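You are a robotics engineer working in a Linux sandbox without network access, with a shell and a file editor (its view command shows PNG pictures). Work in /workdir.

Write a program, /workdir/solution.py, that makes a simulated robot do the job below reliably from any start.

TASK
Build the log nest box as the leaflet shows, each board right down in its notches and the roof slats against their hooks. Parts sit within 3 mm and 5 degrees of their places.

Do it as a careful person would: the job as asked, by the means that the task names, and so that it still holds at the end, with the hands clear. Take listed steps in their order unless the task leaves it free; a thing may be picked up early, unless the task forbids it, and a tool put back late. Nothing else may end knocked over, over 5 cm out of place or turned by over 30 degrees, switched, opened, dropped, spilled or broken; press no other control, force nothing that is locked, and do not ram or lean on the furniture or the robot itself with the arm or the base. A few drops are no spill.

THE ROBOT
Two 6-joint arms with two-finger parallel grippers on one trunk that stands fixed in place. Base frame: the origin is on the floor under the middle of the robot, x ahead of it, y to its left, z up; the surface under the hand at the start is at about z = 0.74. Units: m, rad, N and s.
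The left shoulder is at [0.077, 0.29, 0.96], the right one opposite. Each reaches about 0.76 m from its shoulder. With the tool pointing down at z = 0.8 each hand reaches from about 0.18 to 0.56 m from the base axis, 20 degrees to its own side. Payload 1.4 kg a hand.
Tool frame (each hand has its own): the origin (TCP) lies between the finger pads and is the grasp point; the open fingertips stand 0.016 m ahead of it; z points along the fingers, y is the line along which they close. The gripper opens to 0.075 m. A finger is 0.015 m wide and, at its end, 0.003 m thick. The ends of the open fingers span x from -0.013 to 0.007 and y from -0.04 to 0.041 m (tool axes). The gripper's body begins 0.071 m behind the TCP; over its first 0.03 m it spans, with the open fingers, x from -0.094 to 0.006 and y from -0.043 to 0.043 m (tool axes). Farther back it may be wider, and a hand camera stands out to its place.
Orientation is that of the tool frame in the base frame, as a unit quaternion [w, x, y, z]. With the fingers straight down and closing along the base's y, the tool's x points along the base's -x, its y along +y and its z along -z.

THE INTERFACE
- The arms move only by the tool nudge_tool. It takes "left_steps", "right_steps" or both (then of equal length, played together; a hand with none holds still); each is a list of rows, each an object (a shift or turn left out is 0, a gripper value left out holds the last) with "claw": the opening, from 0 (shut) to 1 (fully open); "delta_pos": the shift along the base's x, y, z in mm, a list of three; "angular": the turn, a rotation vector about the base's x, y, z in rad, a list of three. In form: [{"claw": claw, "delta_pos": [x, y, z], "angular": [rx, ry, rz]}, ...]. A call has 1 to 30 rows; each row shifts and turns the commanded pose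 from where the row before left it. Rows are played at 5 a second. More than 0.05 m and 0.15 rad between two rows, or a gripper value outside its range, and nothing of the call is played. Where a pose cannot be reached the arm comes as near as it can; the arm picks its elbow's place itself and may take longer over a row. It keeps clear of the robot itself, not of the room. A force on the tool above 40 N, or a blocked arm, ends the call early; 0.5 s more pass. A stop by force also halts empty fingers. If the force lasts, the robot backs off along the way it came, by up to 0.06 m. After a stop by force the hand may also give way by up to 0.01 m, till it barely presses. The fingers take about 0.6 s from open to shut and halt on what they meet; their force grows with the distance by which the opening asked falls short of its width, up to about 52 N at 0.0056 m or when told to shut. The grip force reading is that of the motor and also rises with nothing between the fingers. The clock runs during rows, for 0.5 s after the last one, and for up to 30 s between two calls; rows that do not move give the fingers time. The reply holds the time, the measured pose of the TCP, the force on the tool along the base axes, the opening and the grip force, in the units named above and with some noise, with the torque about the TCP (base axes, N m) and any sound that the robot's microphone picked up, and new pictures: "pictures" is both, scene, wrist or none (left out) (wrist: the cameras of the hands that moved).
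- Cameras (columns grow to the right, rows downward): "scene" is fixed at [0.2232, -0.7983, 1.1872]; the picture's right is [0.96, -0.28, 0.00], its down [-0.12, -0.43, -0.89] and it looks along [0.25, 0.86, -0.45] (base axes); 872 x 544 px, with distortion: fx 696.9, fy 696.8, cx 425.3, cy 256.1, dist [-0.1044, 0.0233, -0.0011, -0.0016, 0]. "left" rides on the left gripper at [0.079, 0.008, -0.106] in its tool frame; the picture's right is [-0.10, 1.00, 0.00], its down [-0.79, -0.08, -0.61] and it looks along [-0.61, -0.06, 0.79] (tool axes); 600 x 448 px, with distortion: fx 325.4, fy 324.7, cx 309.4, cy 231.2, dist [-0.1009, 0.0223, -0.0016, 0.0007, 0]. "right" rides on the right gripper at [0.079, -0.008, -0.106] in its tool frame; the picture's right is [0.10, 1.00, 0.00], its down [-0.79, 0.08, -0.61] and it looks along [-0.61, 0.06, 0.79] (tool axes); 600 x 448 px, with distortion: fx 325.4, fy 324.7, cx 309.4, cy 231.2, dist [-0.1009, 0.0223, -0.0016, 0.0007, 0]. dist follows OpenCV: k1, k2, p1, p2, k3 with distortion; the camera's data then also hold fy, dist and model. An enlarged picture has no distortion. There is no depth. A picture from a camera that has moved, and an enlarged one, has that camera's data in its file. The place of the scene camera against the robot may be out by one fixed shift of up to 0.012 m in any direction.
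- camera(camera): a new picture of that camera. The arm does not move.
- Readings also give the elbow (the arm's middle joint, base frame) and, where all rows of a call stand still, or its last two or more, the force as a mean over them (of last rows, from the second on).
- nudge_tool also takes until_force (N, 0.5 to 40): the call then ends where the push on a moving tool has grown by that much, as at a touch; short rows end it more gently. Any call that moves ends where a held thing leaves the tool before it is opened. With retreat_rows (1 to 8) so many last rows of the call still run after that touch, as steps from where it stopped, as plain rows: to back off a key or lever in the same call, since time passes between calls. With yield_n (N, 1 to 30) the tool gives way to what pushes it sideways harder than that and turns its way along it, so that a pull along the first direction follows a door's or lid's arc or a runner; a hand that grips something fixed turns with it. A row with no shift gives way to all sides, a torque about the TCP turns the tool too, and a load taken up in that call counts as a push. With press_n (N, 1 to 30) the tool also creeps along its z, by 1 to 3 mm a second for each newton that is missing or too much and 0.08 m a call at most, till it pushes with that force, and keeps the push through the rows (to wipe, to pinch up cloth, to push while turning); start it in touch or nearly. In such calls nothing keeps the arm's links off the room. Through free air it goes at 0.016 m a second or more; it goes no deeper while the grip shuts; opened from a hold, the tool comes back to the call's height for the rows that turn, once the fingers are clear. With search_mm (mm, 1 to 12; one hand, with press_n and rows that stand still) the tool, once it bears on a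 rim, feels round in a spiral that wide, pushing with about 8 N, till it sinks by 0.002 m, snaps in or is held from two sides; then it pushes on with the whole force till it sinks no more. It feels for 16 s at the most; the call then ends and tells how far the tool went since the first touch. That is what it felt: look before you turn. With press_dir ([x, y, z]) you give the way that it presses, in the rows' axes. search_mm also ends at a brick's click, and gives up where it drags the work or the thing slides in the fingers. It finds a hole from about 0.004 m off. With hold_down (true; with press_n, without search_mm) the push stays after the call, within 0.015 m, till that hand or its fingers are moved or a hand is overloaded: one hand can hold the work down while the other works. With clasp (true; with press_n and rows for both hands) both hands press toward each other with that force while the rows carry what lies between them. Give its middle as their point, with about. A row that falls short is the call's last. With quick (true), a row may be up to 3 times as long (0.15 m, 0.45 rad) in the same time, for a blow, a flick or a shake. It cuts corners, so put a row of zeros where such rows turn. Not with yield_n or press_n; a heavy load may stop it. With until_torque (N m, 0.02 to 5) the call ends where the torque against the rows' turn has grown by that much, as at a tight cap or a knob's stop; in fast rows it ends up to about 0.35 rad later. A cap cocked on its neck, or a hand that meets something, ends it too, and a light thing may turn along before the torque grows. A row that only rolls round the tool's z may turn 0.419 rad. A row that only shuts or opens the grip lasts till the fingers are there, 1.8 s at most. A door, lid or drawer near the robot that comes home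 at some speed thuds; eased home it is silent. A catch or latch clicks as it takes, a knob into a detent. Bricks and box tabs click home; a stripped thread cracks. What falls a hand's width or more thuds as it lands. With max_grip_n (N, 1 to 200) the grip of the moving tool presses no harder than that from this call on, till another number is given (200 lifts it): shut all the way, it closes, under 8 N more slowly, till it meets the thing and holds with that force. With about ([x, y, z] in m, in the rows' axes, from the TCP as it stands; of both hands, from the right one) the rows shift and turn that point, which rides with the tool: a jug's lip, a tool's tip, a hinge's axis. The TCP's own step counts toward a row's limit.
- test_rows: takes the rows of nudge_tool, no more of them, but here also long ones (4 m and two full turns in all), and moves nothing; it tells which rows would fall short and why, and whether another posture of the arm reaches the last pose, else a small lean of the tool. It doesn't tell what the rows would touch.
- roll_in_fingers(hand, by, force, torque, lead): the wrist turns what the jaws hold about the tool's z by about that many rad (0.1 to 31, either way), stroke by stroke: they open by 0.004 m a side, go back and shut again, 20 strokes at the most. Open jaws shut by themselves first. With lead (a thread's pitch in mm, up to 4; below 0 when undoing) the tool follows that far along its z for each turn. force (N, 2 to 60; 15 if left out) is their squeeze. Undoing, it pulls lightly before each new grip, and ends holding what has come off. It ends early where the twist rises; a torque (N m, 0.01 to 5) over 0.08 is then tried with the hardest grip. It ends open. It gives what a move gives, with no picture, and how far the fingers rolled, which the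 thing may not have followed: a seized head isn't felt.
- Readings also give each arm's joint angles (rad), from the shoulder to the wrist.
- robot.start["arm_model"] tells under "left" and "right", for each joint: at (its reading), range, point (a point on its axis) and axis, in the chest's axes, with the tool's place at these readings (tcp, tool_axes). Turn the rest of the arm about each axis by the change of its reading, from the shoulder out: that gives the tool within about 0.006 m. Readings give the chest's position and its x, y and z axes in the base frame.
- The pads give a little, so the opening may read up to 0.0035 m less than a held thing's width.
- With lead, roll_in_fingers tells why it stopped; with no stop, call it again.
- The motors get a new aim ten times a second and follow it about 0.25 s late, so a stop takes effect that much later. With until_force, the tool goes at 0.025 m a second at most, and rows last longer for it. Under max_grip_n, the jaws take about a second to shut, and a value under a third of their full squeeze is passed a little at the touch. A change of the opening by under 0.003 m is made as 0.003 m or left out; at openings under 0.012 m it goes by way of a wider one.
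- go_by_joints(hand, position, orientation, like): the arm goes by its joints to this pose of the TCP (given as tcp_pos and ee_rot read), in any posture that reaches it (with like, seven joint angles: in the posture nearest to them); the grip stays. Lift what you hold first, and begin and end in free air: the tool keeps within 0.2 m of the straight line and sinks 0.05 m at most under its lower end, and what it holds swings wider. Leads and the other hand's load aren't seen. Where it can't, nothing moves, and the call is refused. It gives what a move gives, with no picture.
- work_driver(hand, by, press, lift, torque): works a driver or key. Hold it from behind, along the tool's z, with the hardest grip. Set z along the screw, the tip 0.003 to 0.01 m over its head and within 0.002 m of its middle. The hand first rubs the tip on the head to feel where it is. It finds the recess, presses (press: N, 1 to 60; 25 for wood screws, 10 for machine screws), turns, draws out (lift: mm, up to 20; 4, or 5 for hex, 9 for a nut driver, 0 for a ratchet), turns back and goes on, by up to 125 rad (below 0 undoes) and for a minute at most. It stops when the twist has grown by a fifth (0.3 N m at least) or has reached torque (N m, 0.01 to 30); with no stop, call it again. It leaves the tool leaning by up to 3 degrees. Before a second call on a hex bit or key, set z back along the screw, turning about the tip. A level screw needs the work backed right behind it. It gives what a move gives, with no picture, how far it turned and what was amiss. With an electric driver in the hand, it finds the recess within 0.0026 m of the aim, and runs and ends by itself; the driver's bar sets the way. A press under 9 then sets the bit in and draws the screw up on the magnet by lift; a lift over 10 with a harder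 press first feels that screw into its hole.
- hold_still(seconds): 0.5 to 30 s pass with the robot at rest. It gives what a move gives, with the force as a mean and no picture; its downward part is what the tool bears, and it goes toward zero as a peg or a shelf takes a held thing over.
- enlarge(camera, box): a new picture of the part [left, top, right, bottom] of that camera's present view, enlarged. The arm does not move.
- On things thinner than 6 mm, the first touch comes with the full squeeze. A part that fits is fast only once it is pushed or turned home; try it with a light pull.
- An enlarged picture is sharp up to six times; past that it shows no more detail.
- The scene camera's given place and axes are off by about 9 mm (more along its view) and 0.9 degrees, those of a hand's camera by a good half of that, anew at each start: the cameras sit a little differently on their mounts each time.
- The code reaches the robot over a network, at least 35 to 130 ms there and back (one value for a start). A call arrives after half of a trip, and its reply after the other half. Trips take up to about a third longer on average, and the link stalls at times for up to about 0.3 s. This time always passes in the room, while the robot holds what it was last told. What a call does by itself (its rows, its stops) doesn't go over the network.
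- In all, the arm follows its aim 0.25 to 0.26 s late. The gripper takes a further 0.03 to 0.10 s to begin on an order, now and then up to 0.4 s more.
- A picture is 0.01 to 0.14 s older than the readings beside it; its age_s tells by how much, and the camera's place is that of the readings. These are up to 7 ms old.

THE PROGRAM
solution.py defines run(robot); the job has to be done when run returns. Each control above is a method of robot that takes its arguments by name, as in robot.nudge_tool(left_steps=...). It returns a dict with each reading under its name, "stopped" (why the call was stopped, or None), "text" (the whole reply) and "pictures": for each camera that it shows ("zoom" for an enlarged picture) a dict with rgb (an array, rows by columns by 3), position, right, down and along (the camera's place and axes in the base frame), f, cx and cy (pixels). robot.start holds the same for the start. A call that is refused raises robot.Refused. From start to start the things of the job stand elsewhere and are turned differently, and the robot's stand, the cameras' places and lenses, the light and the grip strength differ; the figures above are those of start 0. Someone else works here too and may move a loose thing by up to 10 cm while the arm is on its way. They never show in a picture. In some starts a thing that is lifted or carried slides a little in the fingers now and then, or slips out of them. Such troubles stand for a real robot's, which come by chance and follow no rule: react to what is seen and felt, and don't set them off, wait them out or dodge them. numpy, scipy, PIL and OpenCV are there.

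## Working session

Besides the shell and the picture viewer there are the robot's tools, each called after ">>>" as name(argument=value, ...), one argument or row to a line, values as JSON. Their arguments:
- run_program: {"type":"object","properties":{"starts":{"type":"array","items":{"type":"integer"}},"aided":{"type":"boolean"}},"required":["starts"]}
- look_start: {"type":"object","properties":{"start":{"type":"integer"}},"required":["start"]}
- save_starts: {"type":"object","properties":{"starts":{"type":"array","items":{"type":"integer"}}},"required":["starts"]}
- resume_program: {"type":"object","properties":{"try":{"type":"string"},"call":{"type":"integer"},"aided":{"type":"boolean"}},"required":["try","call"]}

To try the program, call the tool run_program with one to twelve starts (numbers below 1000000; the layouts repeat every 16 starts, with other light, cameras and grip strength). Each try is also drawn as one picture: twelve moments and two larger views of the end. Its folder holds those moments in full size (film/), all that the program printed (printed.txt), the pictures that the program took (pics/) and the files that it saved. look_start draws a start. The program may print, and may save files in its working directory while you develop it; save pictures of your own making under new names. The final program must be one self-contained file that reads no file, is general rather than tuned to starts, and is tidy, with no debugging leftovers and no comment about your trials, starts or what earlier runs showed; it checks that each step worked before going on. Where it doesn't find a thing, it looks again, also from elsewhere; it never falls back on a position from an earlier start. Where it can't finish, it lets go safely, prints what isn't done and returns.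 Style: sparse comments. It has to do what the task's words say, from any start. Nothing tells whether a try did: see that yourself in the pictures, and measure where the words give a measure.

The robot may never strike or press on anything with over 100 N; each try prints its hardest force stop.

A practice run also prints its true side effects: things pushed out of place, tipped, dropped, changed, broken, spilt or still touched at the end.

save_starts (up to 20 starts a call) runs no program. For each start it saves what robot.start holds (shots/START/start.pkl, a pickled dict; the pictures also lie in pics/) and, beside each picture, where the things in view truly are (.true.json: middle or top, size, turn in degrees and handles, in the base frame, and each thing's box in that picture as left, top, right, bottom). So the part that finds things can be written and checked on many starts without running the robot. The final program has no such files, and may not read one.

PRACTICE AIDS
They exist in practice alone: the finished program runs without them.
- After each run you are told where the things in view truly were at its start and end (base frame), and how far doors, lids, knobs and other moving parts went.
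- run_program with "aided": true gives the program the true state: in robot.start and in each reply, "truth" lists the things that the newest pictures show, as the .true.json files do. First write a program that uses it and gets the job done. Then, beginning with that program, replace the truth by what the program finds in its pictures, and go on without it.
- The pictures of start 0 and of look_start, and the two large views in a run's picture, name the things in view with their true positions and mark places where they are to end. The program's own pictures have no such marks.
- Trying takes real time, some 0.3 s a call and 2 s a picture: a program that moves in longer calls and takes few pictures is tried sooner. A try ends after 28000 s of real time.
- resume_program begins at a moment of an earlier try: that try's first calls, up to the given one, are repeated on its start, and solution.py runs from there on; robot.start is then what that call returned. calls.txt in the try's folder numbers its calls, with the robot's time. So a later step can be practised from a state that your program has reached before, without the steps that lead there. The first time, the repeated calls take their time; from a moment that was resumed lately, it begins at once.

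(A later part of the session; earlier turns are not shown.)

```bash
cd /workdir && cat src/a_kin.py src/b_shapes.py
```

```text
import collections
import functools
import itertools
import math

import cv2
import numpy as np
from scipy.linalg import block_diag
from scipy.optimize import linear_sum_assignment
from scipy.sparse.csgraph import shortest_path
from scipy.spatial import ConvexHull
from scipy.spatial.transform import Rotation

MM = 1e-3
DEG = math.pi / 180
X, Y, Z = np.eye(3)
MAT = 0.75


# ---------------------------------------------------------------- rigid motions

def pose(p=(0, 0, 0), R=None):
    T = np.eye(4)
    T[:3, 3] = p
    if R is not None:
        T[:3, :3] = R
    return T


def shift(x=0.0, y=0.0, z=0.0):
    return pose((x, y, z))


def turn(vector):
    return pose(R=cv2.Rodrigues(np.asarray(vector, float))[0])


def inv(T):
    return pose(-T[:3, :3].T @ T[:3, 3], T[:3, :3].T)


def apply(T, points):
    return np.asarray(points) @ T[:3, :3].T + T[:3, 3]


def rotvec(R):
    return Rotation.from_matrix(R[:3, :3]).as_rotvec()


def nudged(T, d):
    """T shifted by d[:3] and turned about its own origin by d[3:], both in base axes."""
    return pose(T[:3, 3] + d[:3], turn(d[3:])[:3, :3] @ T[:3, :3])


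def difference(A, B):
    """The d for which nudged(B, d) is A."""
    return np.r_[A[:3, 3] - B[:3, 3], rotvec(A[:3, :3] @ B[:3, :3].T)]


def between(A, B, count):
    d = difference(B, A)
    return [nudged(A, d * k / count) for k in range(1, count + 1)]


def norm(v):
    return float(np.linalg.norm(v))


def wrap(angle):
    return (angle + math.pi) % (2 * math.pi) - math.pi


def heading(T):
    return math.atan2(T[1, 0], T[0, 0])


def level(x, y, z, yaw):
    return shift(x, y, z) @ turn(Z * yaw)


def scatter(mm, degrees):
    """The covariance of a pose known to so many millimetres and degrees (one number or three each)."""
    return np.diag(np.r_[np.full(3, MM) * mm, np.full(3, DEG) * degrees] ** 2)


def carry(lever):
    """Turns a small motion of a body at one point into its motion at another."""
    C = np.eye(6)
    C[:3, 3:] = np.cross(lever, np.eye(3))
    return C


def spun(T):
    return np.kron(np.eye(2), T[:3, :3])


DOWN = pose(R=np.diag([-1.0, 1.0, -1.0]))


# ---------------------------------------------------------------- arm kinematics

class Chain:
    """Forward and inverse kinematics of one arm, from the model that the robot reports."""
    JOINTS = [0, 1, 3, 4, 5, 6]

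    def __init__(self, model, chest):
        at, point, axis, limits = (np.array(model[k], float)[self.JOINTS] for k in ("at", "point", "axis", "range"))
        axis /= np.linalg.norm(axis, axis=1, keepdims=True)
        self.low, self.high = limits.T
        self.point, self.axis = np.zeros((6, 3)), np.zeros((6, 3))
        T = pose(chest)
        for j in range(6):
            self.point[j], self.axis[j] = apply(T, point[j]), np.round(T[:3, :3] @ axis[j])
            T = T @ pose(point[j]) @ turn(-at[j] * axis[j]) @ pose(-point[j])
        self.tool = T @ pose(model["tcp"], np.array(model["tool_axes"]).T)
        self.tool[:3, :3] = np.round(self.tool[:3, :3])
        self.wrist = np.array([self.point[5, 0], *self.point[4, 1:]])
        self.wrist_in_tool = apply(inv(self.tool), self.wrist)
        self.links = [(b - a)[[0, 2]] for a, b in zip(self.point[1:4], [*self.point[2:4], self.wrist])]

    def frames(self, q):
        """The tool's pose, and a point and the axis of every joint."""
        T, points, axes = np.eye(4), [], []
        for angle, point, axis in zip(q, self.point, self.axis):
            points.append(apply(T, point))
            axes.append(T[:3, :3] @ axis)
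            step = turn(angle * axis)
            step[:3, 3] = point - step[:3, :3] @ point
            T = T @ step
        return T @ self.tool, np.array(points), np.array(axes)

    def forward(self, q):
        return self.frames(q)[0]

    def solve(self, T):
        """Elbow-up joint angles for any array of tool poses, and the reach (m) that each leaves to spare."""
        R = T[..., :3, :3]
        w = T[..., :3, 3] + R @ self.wrist_in_tool - self.point[0]
        swing = np.arctan2(w[..., 1], w[..., 0])
        out = np.cos(swing)[..., None] * R[..., 0, :] + np.sin(swing)[..., None] * R[..., 1, :]
        side = np.cos(swing)[..., None] * R[..., 1, :] - np.sin(swing)[..., None] * R[..., 0, :]
        sign = self.tool[1, 2]
        q5 = np.arccos(np.clip(side[..., 2] * sign, -1, 1))
        pitch = np.arctan2(out[..., 2], R[..., 2, 2]) % (2 * math.pi)
        q6 = np.arctan2(side[..., 0], side[..., 1]) * self.axis[5, 1] * sign
        (a, b, c), tilt = [norm(v) for v in self.links], [math.atan2(*v) for v in self.links]
        r = np.hypot(w[..., 0], w[..., 1]) - (self.point[1, 0] - self.point[0, 0]) - c * np.sin(pitch + tilt[2])
        h = w[..., 2] - (self.point[1, 2] - self.point[0, 2]) - c * np.cos(pitch + tilt[2])
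        bend = np.arccos(np.clip((r * r + h * h - a * a - b * b) / (2 * a * b), -1, 1))
        q2 = np.arctan2(r, h) - np.arctan2(b * np.sin(bend), a + b * np.cos(bend)) - tilt[0]
        q3 = bend + tilt[0] - tilt[1]
        q = np.stack([swing * self.axis[0, 2], q2, q3, pitch - q2 - q3, q5, q6], -1)
        return q, a + b - np.hypot(r, h)

    def inverse(self, T):
        return self.solve(T)[0]

    def forearm(self, T):
        """Points along the forearm, from the elbow to the wrist, for an array of tool poses."""
        q = self.inverse(T)
        points = [self.point[1] - self.point[0]]
        for (out, up), angle in zip(self.links, np.cumsum(q[..., 1:4], -1).T):
            c, s = np.cos(angle), np.sin(angle)
            points.append(points[-1] + np.stack([out * c + up * s, 0 * c, up * c - out * s], -1))
        points = np.concatenate([np.linspace(points[1], points[2], 6), points[3][None]])
        swing = q[..., 0] * self.axis[0, 2]
        return self.point[0] + np.stack([points[..., 0] * np.cos(swing), points[..., 0] * np.sin(swing), points[..., 2]], -1)


# ---------------------------------------------------------------- shapes of the parts and the hand (mm)

SHADE = np.array([[1 / 3, 1, 0], [1 / 3, -1, 1], [1 / 3, 0, -1]])


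class Shape:
    """A union of convex pieces, the edges that a camera can see on it, and the ways in which it can lie.

    Its shades are ranges of log brightness, red over green and green over blue, all against the mat's.
    """

    def __init__(self, name, shades, pieces, edges=(), rests=(), count=1):
        self.name, self.count, self.shades = name, count, np.array(shades).T
        self.tone = np.r_[self.shades[1, 0] - 0.3, self.shades.mean(0)[1:]] @ np.linalg.inv(SHADE)
        self.edges = np.array(edges, float).reshape(-1, 2, 3) * MM
        hulls = [np.unique(np.round(ConvexHull(np.array(p, float) * MM).equations, 7), axis=0) for p in pieces]
        most = max(len(h) for h in hulls)
        self.planes = np.array([np.vstack([h] + [h[:1]] * (most - len(h))) for h in hulls])
        self.pieces = [np.array(p, float) * MM for p in pieces]
        self.corners = np.unique(np.vstack(self.pieces), axis=0)
        self.low, self.high = self.corners.min(0), self.corners.max(0)
        self.twins = np.array([np.eye(4), turn(Z * math.pi)])
        rolls = [turn(X * a * DEG) for a in rests]
        self.rests = [shift(z=-apply(R, self.corners)[:, 2].min()) @ R for R in rolls]

    def skin(self):
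        """Points all over the shape, about 12 mm apart."""
        lines = [np.linspace(a, b, int(norm(b - a) / 0.004) + 2)
                 for piece in self.pieces for a, b in itertools.combinations(piece, 2)]
        points = np.vstack([self.corners] + lines)
        first = np.unique(np.floor(points / 0.012), axis=0, return_index=True)[1]
        return points[np.union1d(first, np.arange(len(self.corners)))]

    def core(self):
        return np.vstack([p.mean(0) + k * (p - p.mean(0)) for p in self.pieces for k in (0.2, 0.45, 0.7)])

    def like(self, tone):
        shade = tone @ SHADE
        return np.all((shade > self.shades[0]) & (shade < self.shades[1]), -1)

    def distance(self, points):
        """A lower bound of each point's distance from the shape; negative inside."""
        return (self.planes[..., :3] @ points.T + self.planes[..., 3:]).max(1).min(0)


def extrude(profile, axis, a, b):
    return [np.insert(np.array(p, float), axis, w) for w in (a, b) for p in profile]


def outline(profile, axis, a, b):
    v, n = extrude(profile, axis, a, b), len(profile)
    return [(v[k + i], v[k + (i + 1) % n]) for k in (0, n) for i in range(n)] + [(v[i], v[n + i]) for i in range(n)]


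def rect(u0, u1, v0, v1):
    return [(u0, v0), (u1, v0), (u1, v1), (u0, v1)]


def mirrored(half):
    return half + [(-u, v) for u, v in reversed(half)]


def notch(z, inward):
    """The profile of one notch in an edge at height z, from the middle of the board outward."""
    return [(44, z), (45.5, z + 1.5 * inward), (45.5, z + 10 * inward),
            (58.5, z + 10 * inward), (58.5, z + 1.5 * inward), (60, z)]


def log_pieces(z0, z1, web0, web1, y):
    spans = [(-45.5, 45.5, z0, z1), (58.5, 72, z0, z1), (-72, -58.5, z0, z1), (-72, 72, web0, web1)]
    return [extrude(rect(*s), 1, y - 6, y + 6) for s in spans]


def make_board():
    h = 19.8
    profile = mirrored(notch(-h, 1) + [(72, -h), (72, h)] + notch(h, -1)[::-1])
    pieces = log_pieces(-h, h, 10 - h, h - 10, 0)
    board = Shape("wall board", ((-0.8, 0.9), (0.125, 0.48), (0.06, 0.24)), pieces, outline(profile, 1, -6, 6), (0, 90), 10)
    board.twins = np.vstack([board.twins, board.twins @ turn(X * math.pi)])
    return board


def make_floor():
    plate, sill = rect(-81.7, 81.7, -81.7, 81.7), mirrored([(72, 15), (72, 35)] + notch(35, -1)[::-1])
    pieces, edges = [extrude(plate, 2, 0, 15)], outline(plate, 2, 0, 15)
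    for y in (-52, 52):
        pieces += log_pieces(15, 35, 15, 25, y)
        edges += outline(sill, 1, y - 6, y + 6)
    return Shape("floor", ((-0.6, 0.7), (0.23, 0.41), (0.13, 0.27)), pieces, edges, (0,))


def make_gable():
    hook = [(72, 8), (74.2, 8), (80.5, 20.5), (76.6, 23.4), (72, 17)]
    profile = mirrored(notch(0, 1) + [(72, 0)] + hook + [(6.5, 62.8), (6.5, 52.8)])
    halves = [[(6.5, 10), (72, 10), (72, 17), (6.5, 62.8)], hook, rect(58.5, 72, 0, 10)]
    flats = halves + [[(-u, v) for u, v in p] for p in halves] + [rect(-45.5, 45.5, 0, 10), rect(-6.5, 6.5, 10, 52.8)]
    pieces, shades = [extrude(p, 1, -6, 6) for p in flats], ((-0.3, 1.1), (0.03, 0.26), (-0.16, 0.09))
    return Shape("gable", shades, pieces, outline(profile, 1, -6, 6), (0, 90), 2)


def make_slat():
    plate, batten = rect(-76, 76, -19, 19), rect(-44, 44, -10, 10)
    pieces = [extrude(plate, 2, 0, 10), extrude(batten, 2, -4, 0)]
    return Shape("roof slat", ((-0.8, 0.6), (-0.33, -0.015), (0.035, 0.27)), pieces, outline(plate, 2, 0, 10), (0, 180), 4)


def make_ridge():
    cap, keel = [(-21, 26), (21, 26), (21, 34), (0, 41), (-21, 34)], rect(-6, 6, 0, 26)
    pieces = [extrude(cap, 0, -78, 78), extrude(keel, 0, -72, 72)]
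    edges = outline(cap, 0, -78, 78) + outline(keel, 0, -72, 72)
    return Shape("ridge", ((-1.0, 0.35), (0.2, 0.39), (0.01, 0.125)), pieces, edges, (0, 55.7, 161.6))


@functools.lru_cache(None)
def make_hand(gap):
    """The gripper in its tool frame, open by gap. A finger's sections are (z, back, inner face, outer face)."""
    sections = [(16, -3.8, 0, 2.6), (9, -11.1, 0, 3.9), (-11, -28.6, 0.7, 7.4), (-48, -62.1, 3.2, 22.8), (-62, -72, 3.5, 25)]
    pieces, edges = [], []
    for side in (-1, 1):
        rings = [[(x, side * (gap / 2 + y), z) for x, y in rect(back, 6.7, inner, outer)]
                 for z, back, inner, outer in sections]
        pieces += [a + b for a, b in zip(rings, rings[1:])]
        edges += [(a[k], b[k]) for a, b in zip(rings, rings[1:4]) for k in range(3)] + [rings[0][1:3]]
    wide = max(gap / 2 + 25, 45)
    pieces += [extrude(rect(-94, 6.7, -wide, wide), 2, -100, -62), extrude(rect(-85, 0, -40, 40), 2, -210, -100),
               extrude(rect(52, 108, -30, 30), 2, -145, -92)]
    return Shape("hand", ((-0.9, -0.1), (0.08, 0.16), (-0.12, -0.04)), pieces, edges)


BOARD, FLOOR, GABLE, SLAT, RIDGE = KIT = make_board(), make_floor(), make_gable(), make_slat(), make_ridge()


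class Body:
    """A shape at a pose, perhaps riding on a parent."""

    def __init__(self, shape, T, parent=None):
        self.shape, self.T, self.parent = shape, T, parent
        self.trust, self.doubts, self.buried = 0.0, 0, False
        self.local = inv(parent.T) @ T if parent else T

    def levers(self):
        return spun(self.parent.T) if self.parent else np.eye(6)

    def correct(self, d):
        self.local = nudged(self.local, d)

    def refresh(self):
        self.T = self.parent.T @ self.local if self.parent else self.local


def clearance(shape, poses, bodies):
    """For each pose of a shape, how far it stays from the bodies (0.03 m at most)."""
    poses = np.asarray(poses)
    room = np.full(len(poses), 0.03)
    reach = np.linalg.norm(shape.corners, axis=1).max() + 0.03
    for body in bodies:
        box, local = body.shape, inv(body.T) @ poses
        close = np.flatnonzero(np.maximum(box.low - local[:, :3, 3], local[:, :3, 3] - box.high).max(1) < reach)
        points = shape.skin @ local[close, :3, :3].transpose(0, 2, 1) + local[close, None, :3, 3]
        near = np.nonzero(np.all((points > box.low - 0.03) & (points < box.high + 0.03), 2))
        np.minimum.at(room, close[near[0]], box.distance(points[near]))
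    return room


def overlap(a, b):
    """Whether two bodies take up the same room."""
    if norm(a.T[:3, 3] - b.T[:3, 3]) > 0.2:
        return False
    inside = [np.mean(q.shape.distance(apply(inv(q.T) @ p.T, p.shape.core)) < 0) for p, q in ((a, b), (b, a))]
    return max(inside) > 0.08
```

```bash
cd /workdir && cat src/c_vision.py src/d_belief.py
```

```text
# ---------------------------------------------------------------- pictures and edge fitting

def camera_pose(picture):
    u, _, v = np.linalg.svd(np.array([picture["right"], picture["down"], picture["along"]]).T)
    return pose(picture["position"], u @ v)


class View:
    """An undistorted picture from a camera, with the hand that stands in its way."""

    def __init__(self, picture, camera, hand=None):
        self.rgb, self.camera, self.hand = picture["rgb"], camera, hand
        self.f, self.centre = picture["f"], np.array([picture["cx"], picture["cy"]])
        self.size = np.array(self.rgb.shape[1::-1])
        self.tone = np.log(cv2.GaussianBlur(self.rgb.astype(np.float32), (0, 0), 0.8) + 20)
        self.grid = np.mgrid[3:self.size[0]:6, 3:self.size[1]:6].reshape(2, -1).T.astype(float)

    def balance(self, mat, weight):
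        """Makes the tones relative to the mat's shade. Refines that shade from this picture and returns it."""
        shades, rays = self.lookup(self.grid[None])[0] @ SHADE, self.rays(self.grid)
        hand, spots = cast(self.eye, rays, self.riders)[1] == 0, self.ground(rays)
        if mat is None:
            mat = np.r_[4.7, np.median(shades[hand], 0)[1:] - self.hand.shades.mean(0)[1:]]
        shades, found = shades[~hand & (np.abs(spots[:, :2] - [0.4, 0]) < [0.2, 0.4]).all(1)], mat
        for window in (0.05, 0.035) if weight else (0.07, 0.045, 0.035):
            alike = shades[np.all(np.abs(shades - found) < [0.7, window, window], 1)]
            found = np.median(alike, 0) if len(alike) > 60 else found
        mat = np.r_[found[0], (mat[1:] * weight + found[1:] * (len(alike) + 1)) / (weight + len(alike) + 1)]
        self.tone -= (mat @ np.linalg.inv(SHADE)).astype(np.float32)
        return mat, weight + len(alike)

    @property
    def eye(self):
        return self.camera.T[:3, 3]

    @property
    def riders(self):
        return [Body(self.hand, self.camera.T @ inv(self.camera.local))] if self.hand else []

    def project(self, points):
        c = (points - self.eye) @ self.camera.T[:3, :3]
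        return c[..., :2] / np.maximum(c[..., 2:], 1e-3) * self.f + self.centre, c[..., 2]

    def rays(self, pixels):
        c = np.concatenate([(pixels - self.centre) / self.f, np.ones(pixels.shape[:-1] + (1,))], -1)
        return c @ self.camera.T[:3, :3].T

    def ground(self, rays, height=MAT):
        return self.eye + rays * (height - self.eye[2]) / np.minimum(rays[..., 2:], -1e-3)

    def inside(self, pixels, margin=2):
        return np.all((pixels >= margin) & (pixels <= self.size - 1 - margin), -1)

    def frames(self, shape, T):
        return self.inside(self.project(apply(T, shape.corners))[0], -4).all()

    def lookup(self, pixels):
        p = pixels.astype(np.float32)
        return cv2.remap(self.tone, p[..., 0], p[..., 1], cv2.INTER_LINEAR, borderMode=cv2.BORDER_REPLICATE)

    def patches(self):
        """For each kind of part, a half-size map of where its shades are near."""
        return {s: cv2.dilate(s.like(self.tone[::2, ::2]).astype(np.uint8), np.ones((3, 3))) for s in KIT}

    def halved(self, points):
        at = (self.project(points)[0].clip(-9, 9999) * 0.5 + 0.25).astype(np.int32).clip(0, self.size // 2 - 1)
        return at[..., 1], at[..., 0]

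    def edge_maps(self):
        """Half-size maps of edges in brightness and in hue, one for each of twelve directions."""
        small = cv2.resize(self.tone, None, fx=0.5, fy=0.5, interpolation=cv2.INTER_AREA)
        small, maps = cv2.GaussianBlur(small, (0, 0), 0.5), []
        for plane in (small.mean(2), 2 * (small[..., 0] - small[..., 1])):
            gx, gy = (cv2.Sobel(plane, cv2.CV_32F, *d, scale=0.125) for d in ((1, 0), (0, 1)))
            size = np.hypot(gx, gy) + 1e-6
            for a in np.arange(12) * 30 * DEG:
                facing = np.clip((gx * math.cos(a) + gy * math.sin(a)) / size, 0, 1) ** 6
                maps.append(cv2.GaussianBlur(facing * size / (size + 0.06), (0, 0), 0.8))
        maps = np.array(maps)
        maps[:, [0, -1]] = maps[:, :, [0, -1]] = 0
        return maps

    def segments(self):
        """Straight edges in the picture, longest first."""
        planes = self.tone.mean(2) * 95 + 150, (self.tone[..., 0] - self.tone[..., 1]) * 200 + 100
        found = [cv2.createLineSegmentDetector().detect(p.clip(0, 255).astype(np.uint8))[0] for p in planes]
        ends = np.vstack([np.zeros((0, 1, 4))] + [f for f in found if f is not None]).reshape(-1, 2, 2)
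        length = np.linalg.norm(ends[:, 1] - ends[:, 0], axis=1)
        order = np.argsort(-length)
        return ends[order[length[order] > 22]]


def cast(origin, rays, bodies):
    """For each ray: the depth of the first hit, the body's index (or -1) and the face's normal."""
    depth, index, normal = np.full(len(rays), np.inf), np.full(len(rays), -1), np.tile(Z, (len(rays), 1))
    for k, body in enumerate(bodies):
        shape, R = body.shape, body.T[:3, :3]
        o, d = (origin - body.T[:3, 3]) @ R, rays @ R + 1e-12
        a, b = (shape.low - o) / d, (shape.high - o) / d
        near, far = np.minimum(a, b).max(1), np.maximum(a, b).min(1)
        some = np.flatnonzero((near < far) & (far > 0) & (near < depth))
        if not len(some):
            continue
        slope = (d[some] @ shape.planes[..., :3].reshape(-1, 3).T).reshape(len(some), *shape.planes.shape[:2]) + 1e-15
        t = -(shape.planes[..., :3] @ o + shape.planes[..., 3]) / slope
        entry = np.where(slope < 0, t, -np.inf)
        first = entry.max(2)
        first[(first > np.where(slope > 0, t, np.inf).min(2)) | (first < 0)] = np.inf
        piece, rows = first.argmin(1), np.arange(len(some))
        hit = first[rows, piece] < depth[some]
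        face = entry[rows, piece].argmax(1)
        depth[some[hit]], index[some[hit]] = first[rows, piece][hit], k
        normal[some[hit]] = shape.planes[piece[hit], face[hit], :3] @ R.T
    return depth, index, normal


def expected_tone(index, normal, bodies):
    tones = np.array([b.shape.tone for b in bodies] + [np.zeros(3)])[index]
    return tones + np.log(0.65 + 0.35 * np.clip(normal[:, 2:], -0.5, 1))


class Edges:
    """Points on the edges of some bodies that one view should show, each with the contrast to expect."""

    def __init__(self, view, targets, others=(), spacing=6.0):
        riders = view.riders
        bodies = targets + [b for b in others if b not in targets] + riders
        self.view, self.targets = view, targets
        owner, local, tangent = [], [], []
        for k, body in enumerate(targets):
            ends = body.shape.edges
            px, depth = view.project(apply(body.T, ends))
            counts = np.minimum(np.linalg.norm(px[:, 1] - px[:, 0], axis=1) / spacing + 0.4, 70).astype(int)
            counts[depth.min(1) < 0.01] = 0
            which = np.repeat(np.arange(len(ends)), counts)
            along = (np.arange(len(which)) - np.repeat(np.cumsum(counts) - counts, counts) + 0.5) / counts[which]
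            step = ends[which, 1] - ends[which, 0]
            owner.append(np.full(len(which), k))
            local.append(ends[which, 0] + along[:, None] * step)
            tangent.append(step / np.linalg.norm(step, axis=1, keepdims=True) @ body.T[:3, :3].T)
        self.owner, self.local, tangent = np.concatenate(owner), np.vstack(local), np.vstack(tangent)
        points = self.points()
        px, depth = view.project(points)
        along = view.project(points + tangent * 1e-4)[0] - px
        self.normal = along[:, ::-1] * [1, -1] / (np.linalg.norm(along, axis=1, keepdims=True) + 1e-12)
        keep = view.inside(px, 4)
        keep[keep] = cast(view.eye, view.rays(px[keep]), bodies)[0] > depth[keep] - 0.6 * MM
        self.keep(keep)
        px, n = px[keep], keep.sum()
        offsets = np.array([-3.0, -0.6, 0.6, 3.0])[:, None, None]
        _, index, facing = cast(view.eye, view.rays(px + offsets * self.normal).reshape(-1, 3), bodies)
        tone, index = expected_tone(index, facing, bodies).reshape(4, n, 3), index.reshape(4, n)
        self.contrast = tone[2] - tone[1]
        self.open = (index[1] < 0) != (index[2] < 0)
        clutter = np.maximum(np.linalg.norm(tone[0] - tone[1], axis=1), np.linalg.norm(tone[3] - tone[2], axis=1))
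        size = np.linalg.norm(self.contrast, axis=1)
        racked = points[keep, 2] < MAT + 0.009
        self.weight = np.clip(size / 0.5, 0, 1) * np.where(clutter > 0.15, 0.4, 1.0) * np.where(racked, 0.3, 1.0)
        self.keep((size > 0.1) & np.all(index < len(bodies) - len(riders), 0))

    def keep(self, mask):
        for name in ("owner", "local", "normal", "contrast", "open", "weight"):
            if hasattr(self, name):
                setattr(self, name, getattr(self, name)[mask])

    def points(self):
        T = np.array([b.T for b in self.targets])[self.owner]
        return np.einsum("nij,nj->ni", T[:, :3, :3], self.local) + T[:, :3, 3]

    def match(self, reach):
        """Finds up to three candidate places for each point along its normal, with their strengths."""
        self.found = self.strength = np.zeros((0, 3))
        if not len(self.owner):
            return
        px = self.view.project(self.points())[0]
        offsets = np.arange(-reach - 1, reach + 1.01, 0.5)
        line = px[:, None] + offsets[None, :, None] * self.normal[:, None]
        side = 1.5 * (self.normal[:, ::-1] * [1, -1])[:, None]
        colour = np.exp(sum(self.view.lookup(line + k * side) for k in (-1, 0, 1)) / 3)
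        slope = (colour[:, 4:] - colour[:, :-4]) / colour.mean(1, keepdims=True)
        unit = self.contrast / np.linalg.norm(self.contrast, axis=1, keepdims=True)
        unsigned = np.where(self.open, 0.6, 0.15)[:, None] * np.linalg.norm(slope, axis=2)
        s = np.maximum(np.einsum("nkc,nc->nk", slope, unit), unsigned)
        peak = np.where((s[:, 1:-1] > s[:, :-2]) & (s[:, 1:-1] >= s[:, 2:]), s[:, 1:-1], 0)
        best = np.argsort(-peak, axis=1)[:, :3]
        a, b, c = (np.take_along_axis(s, best + k, 1) for k in range(3))
        fine = np.clip(0.5 * (a - c) / np.minimum(a - 2 * b + c, -1e-9), -0.5, 0.5)
        self.found = np.sum(px * self.normal, 1)[:, None] + offsets[best + 3] + 0.5 * fine
        strength = np.take_along_axis(peak, best, 1)
        self.strength = np.clip((strength - 0.03) / 0.12, 0, 1) * np.sqrt(strength / (strength[:, :1] + 1e-9))

    def residuals(self, scale):
        """The miss in pixels of the likeliest candidate of each point, and how much to believe it."""
        miss = self.found - np.sum(self.view.project(self.points())[0] * self.normal, 1)[:, None]
        belief = self.strength / (1 + (miss / scale) ** 2) ** 2
        pick = belief.argmax(1)[:, None]
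        return np.take_along_axis(miss, pick, 1)[:, 0], np.take_along_axis(belief, pick, 1)[:, 0]

    def gradients(self):
        """The points, and how each one's pixel moves along its normal as it moves in the room."""
        points, R = self.points(), self.view.camera.T[:3, :3]
        c = (points - self.view.eye) @ R
        g = np.c_[self.normal, -np.sum(self.normal * c[:, :2], 1) / c[:, 2]] * self.view.f / c[:, 2:]
        return points, g @ R.T

    def scores(self, points):
        """For each row of trial places (one for every point), how much like these edges the picture is there."""
        parts = np.c_[self.contrast.mean(1), 2 * (self.contrast[:, 0] - self.contrast[:, 1])]
        channel = np.abs(parts).argmax(1)
        toward = self.normal * np.sign(parts[np.arange(len(parts)), channel])[:, None]
        layer = channel * 12 + np.round(np.arctan2(toward[:, 1], toward[:, 0]) / (30 * DEG)).astype(int) % 12
        return self.view.edge_maps[(layer, *self.view.halved(points))] @ self.weight / (self.weight.sum() + 3)

    def tally(self):
        """For each body: how much edge should show, and how much of it does."""
        self.match(3)
        n = len(self.targets)
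        return np.bincount(self.owner, self.weight, n), np.bincount(self.owner, self.residuals(1.5)[1] * self.weight, n)

    def agreement(self):
        """The share of the edges that shows: of all, and of those that fix the first body along its length."""
        self.match(3)
        belief, slope = self.residuals(1.5)[1], self.gradients()[1]
        lengthwise = self.weight * (np.abs(slope @ self.targets[0].T[:3, 0]) > 0.25 * np.linalg.norm(slope, axis=1))
        return belief @ self.weight / (self.weight.sum() + 3), belief @ lengthwise / (lengthwise.sum() + 1)


def solve(view, bodies, others, means, covariance, stages=((8, 3.0), (4, 1.5), (3, 1.0))):
    """Moves the camera and the bodies to fit the picture, given their joint prior. Returns the new covariance."""
    things, information = [view.camera] + bodies, np.linalg.inv(covariance)
    for reach, scale in stages:
        edges = Edges(view, bodies, others)
        edges.match(reach)
        rows = np.arange(len(edges.owner))
        for step in range(5):
            miss, belief = edges.residuals(scale * max(1.0, 2.0 - 0.5 * step))
            points, slope = edges.gradients()
            origins = np.array([b.T[:3, 3] for b in bodies])[edges.owner]
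            J = np.zeros((len(rows), len(things), 6))
            J[:, 0] = -np.c_[slope, np.cross(points - view.eye, slope)]
            J[rows, edges.owner + 1] = np.c_[slope, np.cross(points - origins, slope)]
            J, w = J.reshape(len(rows), 6 * len(things)), belief * edges.weight / (1.5 * scale) ** 2
            H = information + J.T @ (J * w[:, None])
            pull = information @ np.concatenate([difference(T, t.T) for T, t in zip(means, things)])
            for thing, d in zip(things, np.linalg.solve(H, pull + J.T @ (miss * w)).reshape(-1, 6)):
                thing.T = nudged(thing.T, d)
    return np.linalg.inv(H)


def likeliest_motion(edges, T, covariance, samples=3000):
    """Tries motions of all the edges about T, drawn from a covariance, and returns the best as a transform."""
    edges.keep(np.arange(len(edges.owner)) % (len(edges.owner) // 160 + 1) == 0)
    levers, random = edges.points() - T[:3, 3], np.random.default_rng(0)
    root, best = np.linalg.cholesky(covariance), np.zeros((1, 6))
    for width in (1.3, 0.4, 0.15):
        z = np.vstack([best, best[np.arange(samples) % len(best)] + width * random.standard_normal((samples, 6))])
        d = z @ root.T
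        moved = levers @ Rotation.from_rotvec(d[:, 3:]).as_matrix().transpose(0, 2, 1) + d[:, None, :3] + T[:3, 3]
        best = z[np.argsort(0.002 * (z * z).sum(1) - edges.scores(moved))[:10]]
    return nudged(T, root @ best[0]) @ inv(T)


def resting_guesses(view, segment, shape, rest, height):
    """Poses of a resting shape that lay one of its long upper edges on a straight edge in the picture."""
    rays = view.rays(segment)
    n = np.cross(*rays)
    ends = apply(shift(z=height) @ rest, shape.edges)
    long = np.linalg.norm(ends[:, 1] - ends[:, 0], axis=1) > 0.07
    upper = ends[:, :, 2].max(1) > height + 0.011
    seen = set()
    for a, b in ends[long & upper]:
        u, middle = b - a, (a + b) / 2
        ray = rays.mean(0)
        on = view.eye + ray * (middle[2] - view.eye[2]) / ray[2]
        ratio = -n[2] * u[2] / (norm(n[:2]) * norm(u[:2]) + 1e-12)
        if abs(ratio) > 1 or ray[2] > -0.15:
            continue
        for sign in (1, -1):
            yaw = math.atan2(n[1], n[0]) - math.atan2(u[1], u[0]) + sign * math.acos(ratio)
            T = turn(Z * yaw)
            T = pose(on - apply(T, middle)) @ T @ shift(z=height) @ rest
            key = tuple(np.round(np.r_[T[:3, 3], np.sort(apply(T, shape.corners)[:, 0])[:8]], 4))
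            if key not in seen:
                seen.add(key)
                yield T, np.cross(n, Z) / norm(n[:2])


def purity(view, body, others):
    """The share of what should show of a body that has its shades."""
    corners = view.project(apply(body.T, body.shape.corners))[0].clip(0, view.size - 1)
    pixels = np.stack(np.meshgrid(*np.linspace(corners.min(0), corners.max(0), 28).T), -1).reshape(-1, 2)
    rays = view.rays(pixels)
    depth, index, _ = cast(view.eye, rays, [body] + [b for b in others if b is not body] + view.riders)
    racked = view.eye[2] + rays[:, 2] * depth.clip(0, 9) < MAT + 0.01 * (body.shape is not SLAT and body.T[2, 2] > 0.9)
    pixels = pixels[(index == 0) & ~racked] if np.any((index == 0) & ~racked) else pixels[index == 0]
    return body.shape.like(view.lookup(pixels[None])[0]).mean() if len(pixels) else 0.5


# ---------------------------------------------------------------- what is known, and how well

class Belief:
    """A Kalman filter over the arms' errors and the poses of cameras and parts. Parents come before their riders."""

    def __init__(self):
        self.sizes, self.P = {}, np.zeros((0, 0))

    def block(self, thing):
        start = sum(self.sizes[t] for t in itertools.takewhile(lambda t: t is not thing, self.sizes))
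        return slice(start, start + self.sizes[thing])

    def add(self, thing, covariance):
        self.sizes[thing], self.P = len(covariance), block_diag(self.P, covariance)
        return thing

    def drop(self, thing):
        block = self.block(thing)
        self.P = np.delete(np.delete(self.P, block, 0), block, 1)
        del self.sizes[thing]

    def blur(self, thing, covariance, keep=1.0):
        block = self.block(thing)
        self.P[block] *= np.reshape(keep, (-1, 1))
        self.P[:, block] *= keep
        self.P[block, block] += covariance

    def refresh(self):
        for thing in self.sizes:
            thing.refresh()

    def jacobian(self, thing):
        J = np.zeros((6, len(self.P)))
        J[:, self.block(thing)] = thing.levers()
        return J + carry(thing.T[:3, 3] - thing.parent.T[:3, 3]) @ self.jacobian(thing.parent) if thing.parent else J

    def between(self, thing, other):
        """The covariance of one thing's pose as seen from another."""
        J = self.jacobian(thing) - carry(thing.T[:3, 3] - other.T[:3, 3]) @ self.jacobian(other)
        return J @ self.P @ J.T

    def prior(self, things):
        """The things' joint prior, as poses, covariance and the gain that leads back to the state."""
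        found = [t.T for t in things]
        self.refresh()
        means, J = [t.T for t in things], np.vstack([self.jacobian(t) for t in things])
        for thing, T in zip(things, found):
            thing.T = T
        S = J @ self.P @ J.T
        return means, S, np.linalg.solve(S, J @ self.P).T

    def absorb(self, things, covariance):
        """Takes in the poses that the things have been fitted to, and their covariance."""
        means, S, gain = self.prior(things)
        step = gain @ np.concatenate([difference(t.T, T) for t, T in zip(things, means)])
        self.P -= gain @ (S - covariance) @ gain.T
        self.P = (self.P + self.P.T) / 2
        for thing in self.sizes:
            thing.correct(step[self.block(thing)])
        self.refresh()
```

```bash
cd /workdir && cat src/e_arm.py src/f_bench.py
```

```text
# ---------------------------------------------------------------- one arm

class Slipped(Exception):
    """A step did not go as planned; the scene has to be looked at again."""


class Arm:
    """Moves one hand to true poses. Its errors: joint offsets, sag per N m, backlash, the base's place, and the rest."""
    OFFSET, SAG, LASH, BASE, REST = slice(0, 6), slice(6, 12), slice(12, 18), slice(18, 24), slice(24, 30)
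    USUAL = 1e-3 * np.ravel([[0, 0, 0, 55, 0, 0], [0, 0.8, 1, 12, 4, 0], [-2, 0, 0, 0, -1, 0], [15, 0, -2, 0, -7, 0], [0] * 6])
    SPREAD = 1e-3 * np.ravel([[20, 15, 15, 35, 50, 50], [0, 1, 1.5, 6, 5, 0], [1.5, 0, 0, 0, 1, 1], [7, 7, 6, 6, 6, 0],
                              [1.2, 1.2, 1.2, 5, 5, 5]])
    parent = None

    def __init__(self, robot, side, belief):
        start = robot.start
        self.robot, self.side, self.belief = robot, side, belief
        self.sign = 1 if side == "left" else -1
        self.chain = Chain(start["arm_model"][side], start["chest position"])
        self.errors, self.lash, self.trim = self.USUAL.copy(), np.zeros(6), np.zeros(6)
        self.held, self.width, self.mat = None, 0.0, (None, 0)
        self.read = self.command = self.reading(start)
        self.q, self.gap, self.T = self.chain.inverse(self.read), start[side + "_finger_gap"], self.truly(self.read)
        self.mount = inv(self.read) @ camera_pose(start["pictures"][side])
        self.frame = [0, 0, *start["pictures"][side]["rgb"].shape[1::-1]]
        belief.add(self, np.diag(self.SPREAD ** 2))
        loose = spun(self.mount) @ scatter((3, 3, 7), 0.35) @ spun(self.mount).T
        self.camera = belief.add(Body(None, self.T @ self.mount, self), loose)

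    def reading(self, reply):
        return pose(reply[self.side + "_tcp_pos"], Rotation.from_quat(np.roll(reply[self.side + "_ee_rot"], -1)).as_matrix())

    def load(self, q):
        """Roughly the torque that gravity puts on each joint."""
        T, points, axes = self.chain.frames(q)
        places = np.array([points[1:3].mean(0), points[2:4].mean(0), points[4], apply(T, [-0.04, 0, -0.12])])
        weights = np.outer([13.0, 9.0, 4.5, 10.0], -Z)
        return np.array([np.cross(places[k:] - p, weights[k:]).sum(0) @ a for k, p, a in zip((0, 0, 1, 2, 3, 3), points, axes)])

    def bent(self, q):
        return q + self.errors[self.OFFSET] + self.errors[self.SAG] * self.load(q) + self.errors[self.LASH] * self.lash

    def truly(self, read):
        q = self.chain.inverse(read)
        T = nudged(read, difference(self.chain.forward(self.bent(q)), self.chain.forward(q)))
        return nudged(T, carry(T[:3, 3] - self.chain.point[0]) @ self.errors[self.BASE] + self.errors[self.REST])

    def aim(self, T):
        """What the readings say when the tool is truly at T."""
        read = T
        for _ in range(3):
            read = nudged(read, difference(T, self.truly(read)))
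        return read

    def slack(self, T, spare=0.012):
        """How far true poses stay from the joints' ends, from the shoulder, and from a straight elbow."""
        q, reach = self.chain.solve(pose(-self.errors[self.BASE][:3]) @ T)
        q = q - self.bent(self.q) + self.q
        out = np.linalg.norm((T @ np.r_[self.chain.wrist_in_tool, 1])[..., :2] - self.chain.point[0, :2], axis=-1)
        return np.min([reach - spare, out - 0.17, 0.2 * np.minimum(q - self.chain.low, self.chain.high - q).min(-1)], 0)

    @property
    def hand(self):
        return Body(make_hand(round(self.gap / MM)), self.T)

    def levers(self):
        T, points, axes = self.chain.frames(self.bent(self.q))
        J = np.c_[np.cross(axes, T[:3, 3] - points), axes].T
        return np.c_[J, J * self.load(self.q), J * self.lash, carry(T[:3, 3] - points[0]), np.eye(6)]

    def correct(self, d):
        self.errors += d

    def refresh(self):
        self.T = self.truly(self.read)

    def sense(self, read):
        """Takes a new reading; the part of the error that no joint explains fades with the way gone."""
        d, q = difference(read, self.read), self.chain.inverse(read)
        keep = np.ones(30)
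        keep[self.REST] = math.exp(-norm(d[:3]) / 0.2 - norm(d[3:]))
        self.errors *= keep
        self.belief.blur(self, np.diag(self.SPREAD ** 2 * (1 - keep ** 2)), keep)
        self.lash = np.clip(self.lash + (q - self.q) / 0.004, -1, 1)
        self.read, self.q = read, q
        self.belief.refresh()

    def view(self):
        picture = self.robot.enlarge(camera=self.side, box=self.frame)["pictures"]["zoom"]
        self.sense(camera_pose(picture) @ inv(self.mount))
        view = View(picture, self.camera, self.hand.shape)
        self.mat = view.balance(*self.mat)
        return view

    def play(self, poses, gap=None, **options):
        """Runs through commanded poses, a row each. Returns why it stopped early, if it did."""
        for first in range(0, len(poses), 30):
            rows = []
            for T in poses[first:first + 30]:
                d, self.command = difference(T, self.command), T
                rows.append({"delta_pos": (d[:3] / MM).tolist(), "angular": d[3:].tolist()})
                if gap is not None:
                    rows[-1]["claw"] = min(gap / 0.075, 1.0)
            reply = self.robot.nudge_tool(**{self.side + "_steps": rows}, **options)
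            self.gap, self.force = reply[self.side + "_finger_gap"], np.array(reply[self.side + "_force"])
            self.sense(self.reading(reply))
            stopped = reply["stopped"] or ("out of reach" if "out of reach" in reply["text"] else None)
            if stopped:
                self.command = self.read
                return stopped
        return None

    def rows(self, joints, step):
        """Commanded poses along straight legs in joint space, easing in and out of the whole way."""
        joints = np.array(joints)
        fine = np.vstack([np.linspace(a, b, 8, endpoint=False) for a, b in zip(joints, joints[1:])] + [joints[-1]])
        poses = [self.chain.forward(q) for q in fine]
        moves = np.array([difference(b, a) for a, b in zip(poses, poses[1:])])
        way = np.cumsum(np.maximum(np.linalg.norm(moves[:, :3], axis=1) / step, np.linalg.norm(moves[:, 3:], axis=1) / 0.13))
        count = int(way[-1] + 1.7)
        sizes = np.minimum(1.0, 0.55 * (1 + np.minimum(np.arange(count), np.arange(count)[::-1])))
        sizes = sizes if sizes.sum() >= way[-1] else np.r_[sizes[:1], 1.0, sizes[1:]]
        marks = np.cumsum(sizes) / sizes.sum() * way[-1]
        return [self.chain.forward([np.interp(m, np.r_[0, way], column) for column in fine.T]) for m in marks]

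    def move(self, *stations, step=0.04, gap=None):
        """Goes through true poses by the joints."""
        self.trim = np.zeros(6)
        joints = [self.chain.inverse(T) for T in [self.command] + [self.aim(T) for T in stations]]
        return self.play(self.rows(np.clip(joints, self.chain.low + 0.01, self.chain.high - 0.01), step), gap)

    def glide(self, *stations, step=0.012, gap=None, **options):
        """Goes through true poses in straight lines."""
        poses = [self.command]
        for T in stations:
            goal = nudged(self.aim(T), self.trim)
            d = difference(goal, poses[-1])
            poses += between(poses[-1], goal, 1 + int(max(norm(d[:3]), 0.25 * norm(d[3:])) / step))
        return self.play(poses[1:], gap, **options)

    def miss(self, T):
        d = difference(T, self.T)
        return norm(d[:3] * [1, 1, 0.4]) + 0.04 * norm(d[3:])

    def allow_for_lag(self, gain, axes=(1, 1, 0, 1, 1, 1)):
        """Lets later glides make up for how far the joints' friction now keeps the tool from its command."""
        self.trim = np.clip(gain * difference(self.command, self.read) * axes, -0.004, 0.004)

    def grip(self, gap, **options):
        return self.play([self.command], gap, **options)


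# ---------------------------------------------------------------- finding and following the parts

ON_MAT, ANYHOW = scatter((30, 30, 0.3), (0.25, 0.25, 15)), scatter((30, 30, 8), (6, 6, 15))

CELL, CORNER, SPAN = 0.005, np.array([0.1, -0.45]), (120, 180)
CELLS = np.c_[CORNER + CELL * (np.indices(SPAN).reshape(2, -1).T + 0.5), np.full(np.prod(SPAN), MAT)]


class Bench:
    """The parts that have been seen, kept up to date from the hands' cameras."""

    def __init__(self, robot):
        self.belief = Belief()
        self.arms = [Arm(robot, side, self.belief) for side in ("left", "right")]
        self.votes, self.sited = np.zeros(len(CELLS)), False

    @property
    def parts(self):
        return [t for t in self.belief.sizes if isinstance(t, Body) and t.shape in KIT]

    def other(self, arm):
        return self.arms[arm is self.arms[0]]

    def surroundings(self, view):
        return self.parts + [self.other(view.camera.parent).hand]

    def attach(self, part, parent, local, covariance):
        """From now on the part rides on this parent, or on nothing."""
        self.belief.drop(part)
        part.parent, part.local = parent, local
        self.belief.add(part, covariance)
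        self.belief.refresh()

    def family(self, body):
        return [body] + [p for p in self.parts if p.parent is body]

    def fit(self, view, bodies, others):
        """Fits camera and bodies to the picture without yet believing it; returns their covariance."""
        means, covariance, _ = self.belief.prior([view.camera] + bodies)
        return solve(view, bodies, others, means, covariance)

    def align(self, view, bodies, others, move_camera):
        """A coarse search, for when the bodies may show many pixels from where they are expected."""
        edges = Edges(view, bodies, others)
        if not len(edges.owner):
            return
        lead = bodies[np.bincount(edges.owner, edges.weight).argmax()]
        covariance = self.belief.between(lead, view.camera)
        reach = np.sqrt(np.trace(covariance[:3, :3]) + 0.003 * np.trace(covariance[3:, 3:]))
        if reach * view.f / norm(lead.T[:3, 3] - view.eye) > 4:
            motion = likeliest_motion(edges, lead.T, covariance)
            riding = [p for p in self.parts if p.parent is view.camera.parent]
            for thing in [view.camera] + riding if move_camera else bodies:
                thing.T = (inv(motion) if move_camera else motion) @ thing.T

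    def see_fingers(self, view):
        """Finds where the camera really sits on its hand."""
        hand, arm = view.hand, view.camera.parent
        fingers, view.hand = self.belief.add(Body(hand, arm.T, arm), scatter(0.3, 0.1)), None
        self.align(view, [fingers], [], True)
        covariance = self.fit(view, [fingers], [])
        if Edges(view, [fingers]).agreement()[0] > 0.5:
            self.belief.absorb([view.camera, fingers], covariance)
        self.belief.drop(fingers)
        self.belief.refresh()
        view.hand = hand

    def follow(self, view):
        """Fits the known parts to a picture. Returns those it confirms and those it contradicts."""
        parts, others, doubted = self.parts, self.surroundings(view), []
        due = Edges(view, parts, others).tally()[0] if parts else []
        seen = [p for p, d in zip(parts, due) if d > 4]
        while seen:
            self.belief.refresh()
            fixed = [p for p in seen if not isinstance(p.parent, Arm)]
            for group in [fixed] + [[p] for p in seen if p not in fixed]:
                if group:
                    self.align(view, group, others, group is fixed)
            covariance = self.fit(view, seen, others)
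            leads = [p.parent if p.buried else p for p in seen]
            due, shown = np.array(Edges(view, seen, others).tally()) @ [[a is b for a in leads] for b in leads]
            if DEBUG: VERBOSE and DEBUG('  follow', *['%s %.0f/%.0f' % (p.shape.name[-5:], s, d) for p, d, s in zip(seen, due, shown)])
            poor = [s < 0.35 * d or s < 0.6 * d and purity(view, p, others) < 0.35 for p, d, s in zip(leads, due, shown)]
            if not any(poor):
                self.belief.absorb([view.camera] + seen, covariance)
                for part, gain in zip(seen, shown - 0.5 * due):
                    part.trust = min(part.trust + gain, 100)
                break
            doubted += [p for p, bad, d in zip(leads, poor, due) if bad and d > 15]
            seen = [p for p, bad in zip(seen, poor) if not bad]
        self.belief.refresh()
        return seen, list(dict.fromkeys(doubted))

    def refind(self, view, part):
        """Looks for a part near where it was thought to be."""
        family, others, before = self.family(part), self.surroundings(view), self.belief.P.copy()
        self.belief.blur(part, scatter((8, 8, 0.1), (0.1, 0.1, 6)) if part.shape is FLOOR and not part.parent else scatter(7, 6))
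        self.align(view, family, others, False)
        covariance = self.fit(view, family, others)
        due, shown = np.sum(Edges(view, family, others).tally(), 1)
        found = shown > 0.6 * due + 3 and purity(view, part, others) > 0.6
        if DEBUG: DEBUG('  refind', part.shape.name, part.T, shown, due, found)
        if found:
            self.belief.absorb([view.camera] + family, covariance)
        else:
            self.belief.P = before
        self.belief.refresh()
        return found

    def rate(self, view, body, others):
        """How far the picture speaks for a fitted body; nothing if it speaks against it."""
        edges = Edges(view, [body], others)
        (whole, ends), pure = edges.agreement(), purity(view, body, others)
        if DEBUG: VERBOSE and DEBUG('  rate', body.shape.name, body.T, whole, ends, pure, edges.weight.sum())
        return (whole * pure - 0.4) * edges.weight.sum() * (whole > 0.6 and ends > 0.42 and pure > 0.7), whole * pure

    def try_out(self, view, shape, T, rest):
        """Fits a guessed part, on the mat if that will do, else at any height. Keeps it if the picture bears it out."""
        flat, trials = level(*T[:2, 3], MAT, heading(T @ inv(rest))) @ rest, []
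        rivals = [p for p in self.parts if overlap(Body(shape, T), p)]
        others = [p for p in self.parts if p not in rivals]
        if any(p.shape is shape or p.parent for p in rivals):
            return False
        for covariance, handicap in ((ON_MAT, 1.0), (ANYHOW, 0.85)):
            body = self.belief.add(Body(shape, flat), covariance)
            body.T = T
            self.fit(view, [body], others)
            fitted = self.fit(view, [body], others)
            rating, share = self.rate(view, body, others)
            rivals = [p for p in self.parts if p is not body and overlap(body, p)]
            if rating > sum(p.trust for p in rivals) and not any(p.parent for p in rivals):
                trials.append((rating * handicap, covariance, body.T, view.camera.T, fitted, rivals))
            self.belief.drop(body)
            self.belief.refresh()
            if not 0.25 < share < 0.8:
                break
        if trials:
            rating, covariance, T, camera, fitted, rivals = max(trials, key=lambda t: t[0])
            body = self.belief.add(Body(shape, flat), covariance)
            body.T, body.trust, view.camera.T = T, rating, camera
            self.belief.absorb([view.camera, body], fitted)
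            if DEBUG: DEBUG('found', shape.name, body.T, rating, len(rivals))
            for rival in rivals:
                self.forget(rival)
        return bool(trials)

    def forget(self, part):
        if DEBUG: DEBUG('lost', part.shape.name, part.T)
        for body in self.family(part):
            self.belief.drop(body)

    def unexplained(self, view, segment):
        """The tones beside a straight edge, unless known parts or the hand account for it."""
        across = np.diff(segment, axis=0)[0, ::-1] * [1, -1]
        pixels = np.linspace(*segment, 7)[1:-1, None] + np.outer((-3, 3), across / norm(across))
        hit = cast(view.eye, view.rays(pixels.reshape(-1, 2)), self.parts + view.riders)[1].reshape(5, 2) >= 0
        return np.median(view.lookup(pixels), 0)[hit.mean(0) < 0.5] if hit.any(1).mean() < 0.7 else np.zeros((0, 3))

    def guesses(self, view, shapes):
        """Likely poses of parts on the straight edges that no known part explains, best first."""
        found, slides = [], np.arange(-0.066, 0.067, 0.003)
        for segment in view.segments:
            spot = view.ground(view.rays(segment.mean(0)), MAT + 0.02)
            if not (0.1 < spot[0] < 0.75 and abs(spot[1]) < 0.65) or norm(spot - view.eye) > 0.6:
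                continue
            tones = self.unexplained(view, segment)
            for shape, rest in [(s, rest) for s in shapes if s.like(tones).any() for rest in s.rests]:
                for T, along in resting_guesses(view, segment, shape, rest, MAT):
                    moves = np.outer(slides, along)[:, None]
                    cover = view.patches[shape][view.halved(apply(T, shape.skin[::3]) + moves)].mean(1)
                    if cover.max() > 0.55:
                        edges = Edges(view, [Body(shape, T)], spacing=9.0)
                        scores = edges.scores(edges.points() + moves) * cover * (edges.weight.sum() > 10)
                        T = pose(moves[scores.argmax(), 0]) @ T
                        if view.frames(shape, T):
                            found.append((scores.max(), shape, T, rest, segment))
        return sorted(found, key=lambda g: -g[0])

    def discover(self, view, shapes):
        """Adds the parts of these shapes that the picture shows and that are not known yet."""
        camera, failed = view.camera.T, []
        for score, shape, T, rest, segment in self.guesses(view, shapes):
            if score < 0.12 or len(failed) > 12:
                break
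            again = any(r is rest and norm(T[:3, 3] - p) < 0.012 for r, p in failed)
            if again or not len(self.unexplained(view, segment)):
                continue
            if not self.try_out(view, shape, T, rest):
                failed.append((rest, T[:3, 3]))
            elif norm(rotvec(view.camera.T @ inv(camera))) > DEG:
                return self.discover(view, shapes)

    def missing(self):
        return [s for s in KIT if sum(p.shape is s and p.trust > 15 for p in self.parts) < s.count]

    def prune(self):
        """Forgets what was barely seen, and the least trusted of a kind that there are too many of."""
        for shape in KIT:
            ranked = sorted((p for p in self.parts if p.shape is shape), key=lambda p: (not p.parent, -p.trust))
            for rank, part in enumerate(ranked):
                if not part.parent and (rank >= shape.count or part.trust < 15):
                    self.forget(part)

    def chart(self, view):
        """Notes where the picture shows bare mat."""
        pixels, depth = view.project(CELLS)
        shown = np.flatnonzero(view.inside(pixels) & (depth > 0) & (np.linalg.norm(CELLS - view.eye, axis=1) < 0.5))
        shown = shown[cast(view.eye, CELLS[shown] - view.eye, self.surroundings(view) + view.riders)[1] < 0]
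        if len(shown):
            bare = np.all(np.abs(view.lookup(pixels[shown][None])[0] @ SHADE) < [0.9, 0.035, 0.035], 1)
            self.votes[shown] += np.where(bare, 1, -1) * (0.3 / depth[shown]) ** 2

    def bare(self, points, lifted):
        """Whether these points are over bare mat, once a part has been lifted off it."""
        under = lifted.shape.distance(apply(inv(lifted.T), CELLS + 0.005 * Z)) < 0.012
        free = cv2.medianBlur(((self.votes > 0) | under).reshape(SPAN).astype(np.uint8), 3)
        return free[tuple(np.moveaxis(((points[..., :2] - CORNER) / CELL).astype(int).clip(0, np.subtract(SPAN, 1)), -1, 0))] > 0

    def look(self, arm, search=False, fingers=False):
        """Takes a picture and brings all up to date. Returns the parts that it confirms."""
        view = arm.view()
        if fingers:
            self.see_fingers(view)
        seen, doubted = self.follow(view)
        for part in doubted:
            if part in self.parts and self.refind(view, part):
                seen += self.family(part)
            elif part.parent or len(self.family(part)) > 1:
                part.doubts += 1
            else:
                self.forget(part)
                search = True
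        for part in seen:
            part.doubts = 0
        if search:
            self.discover(view, KIT if fingers else self.missing())
            self.chart(view)
        return seen
```

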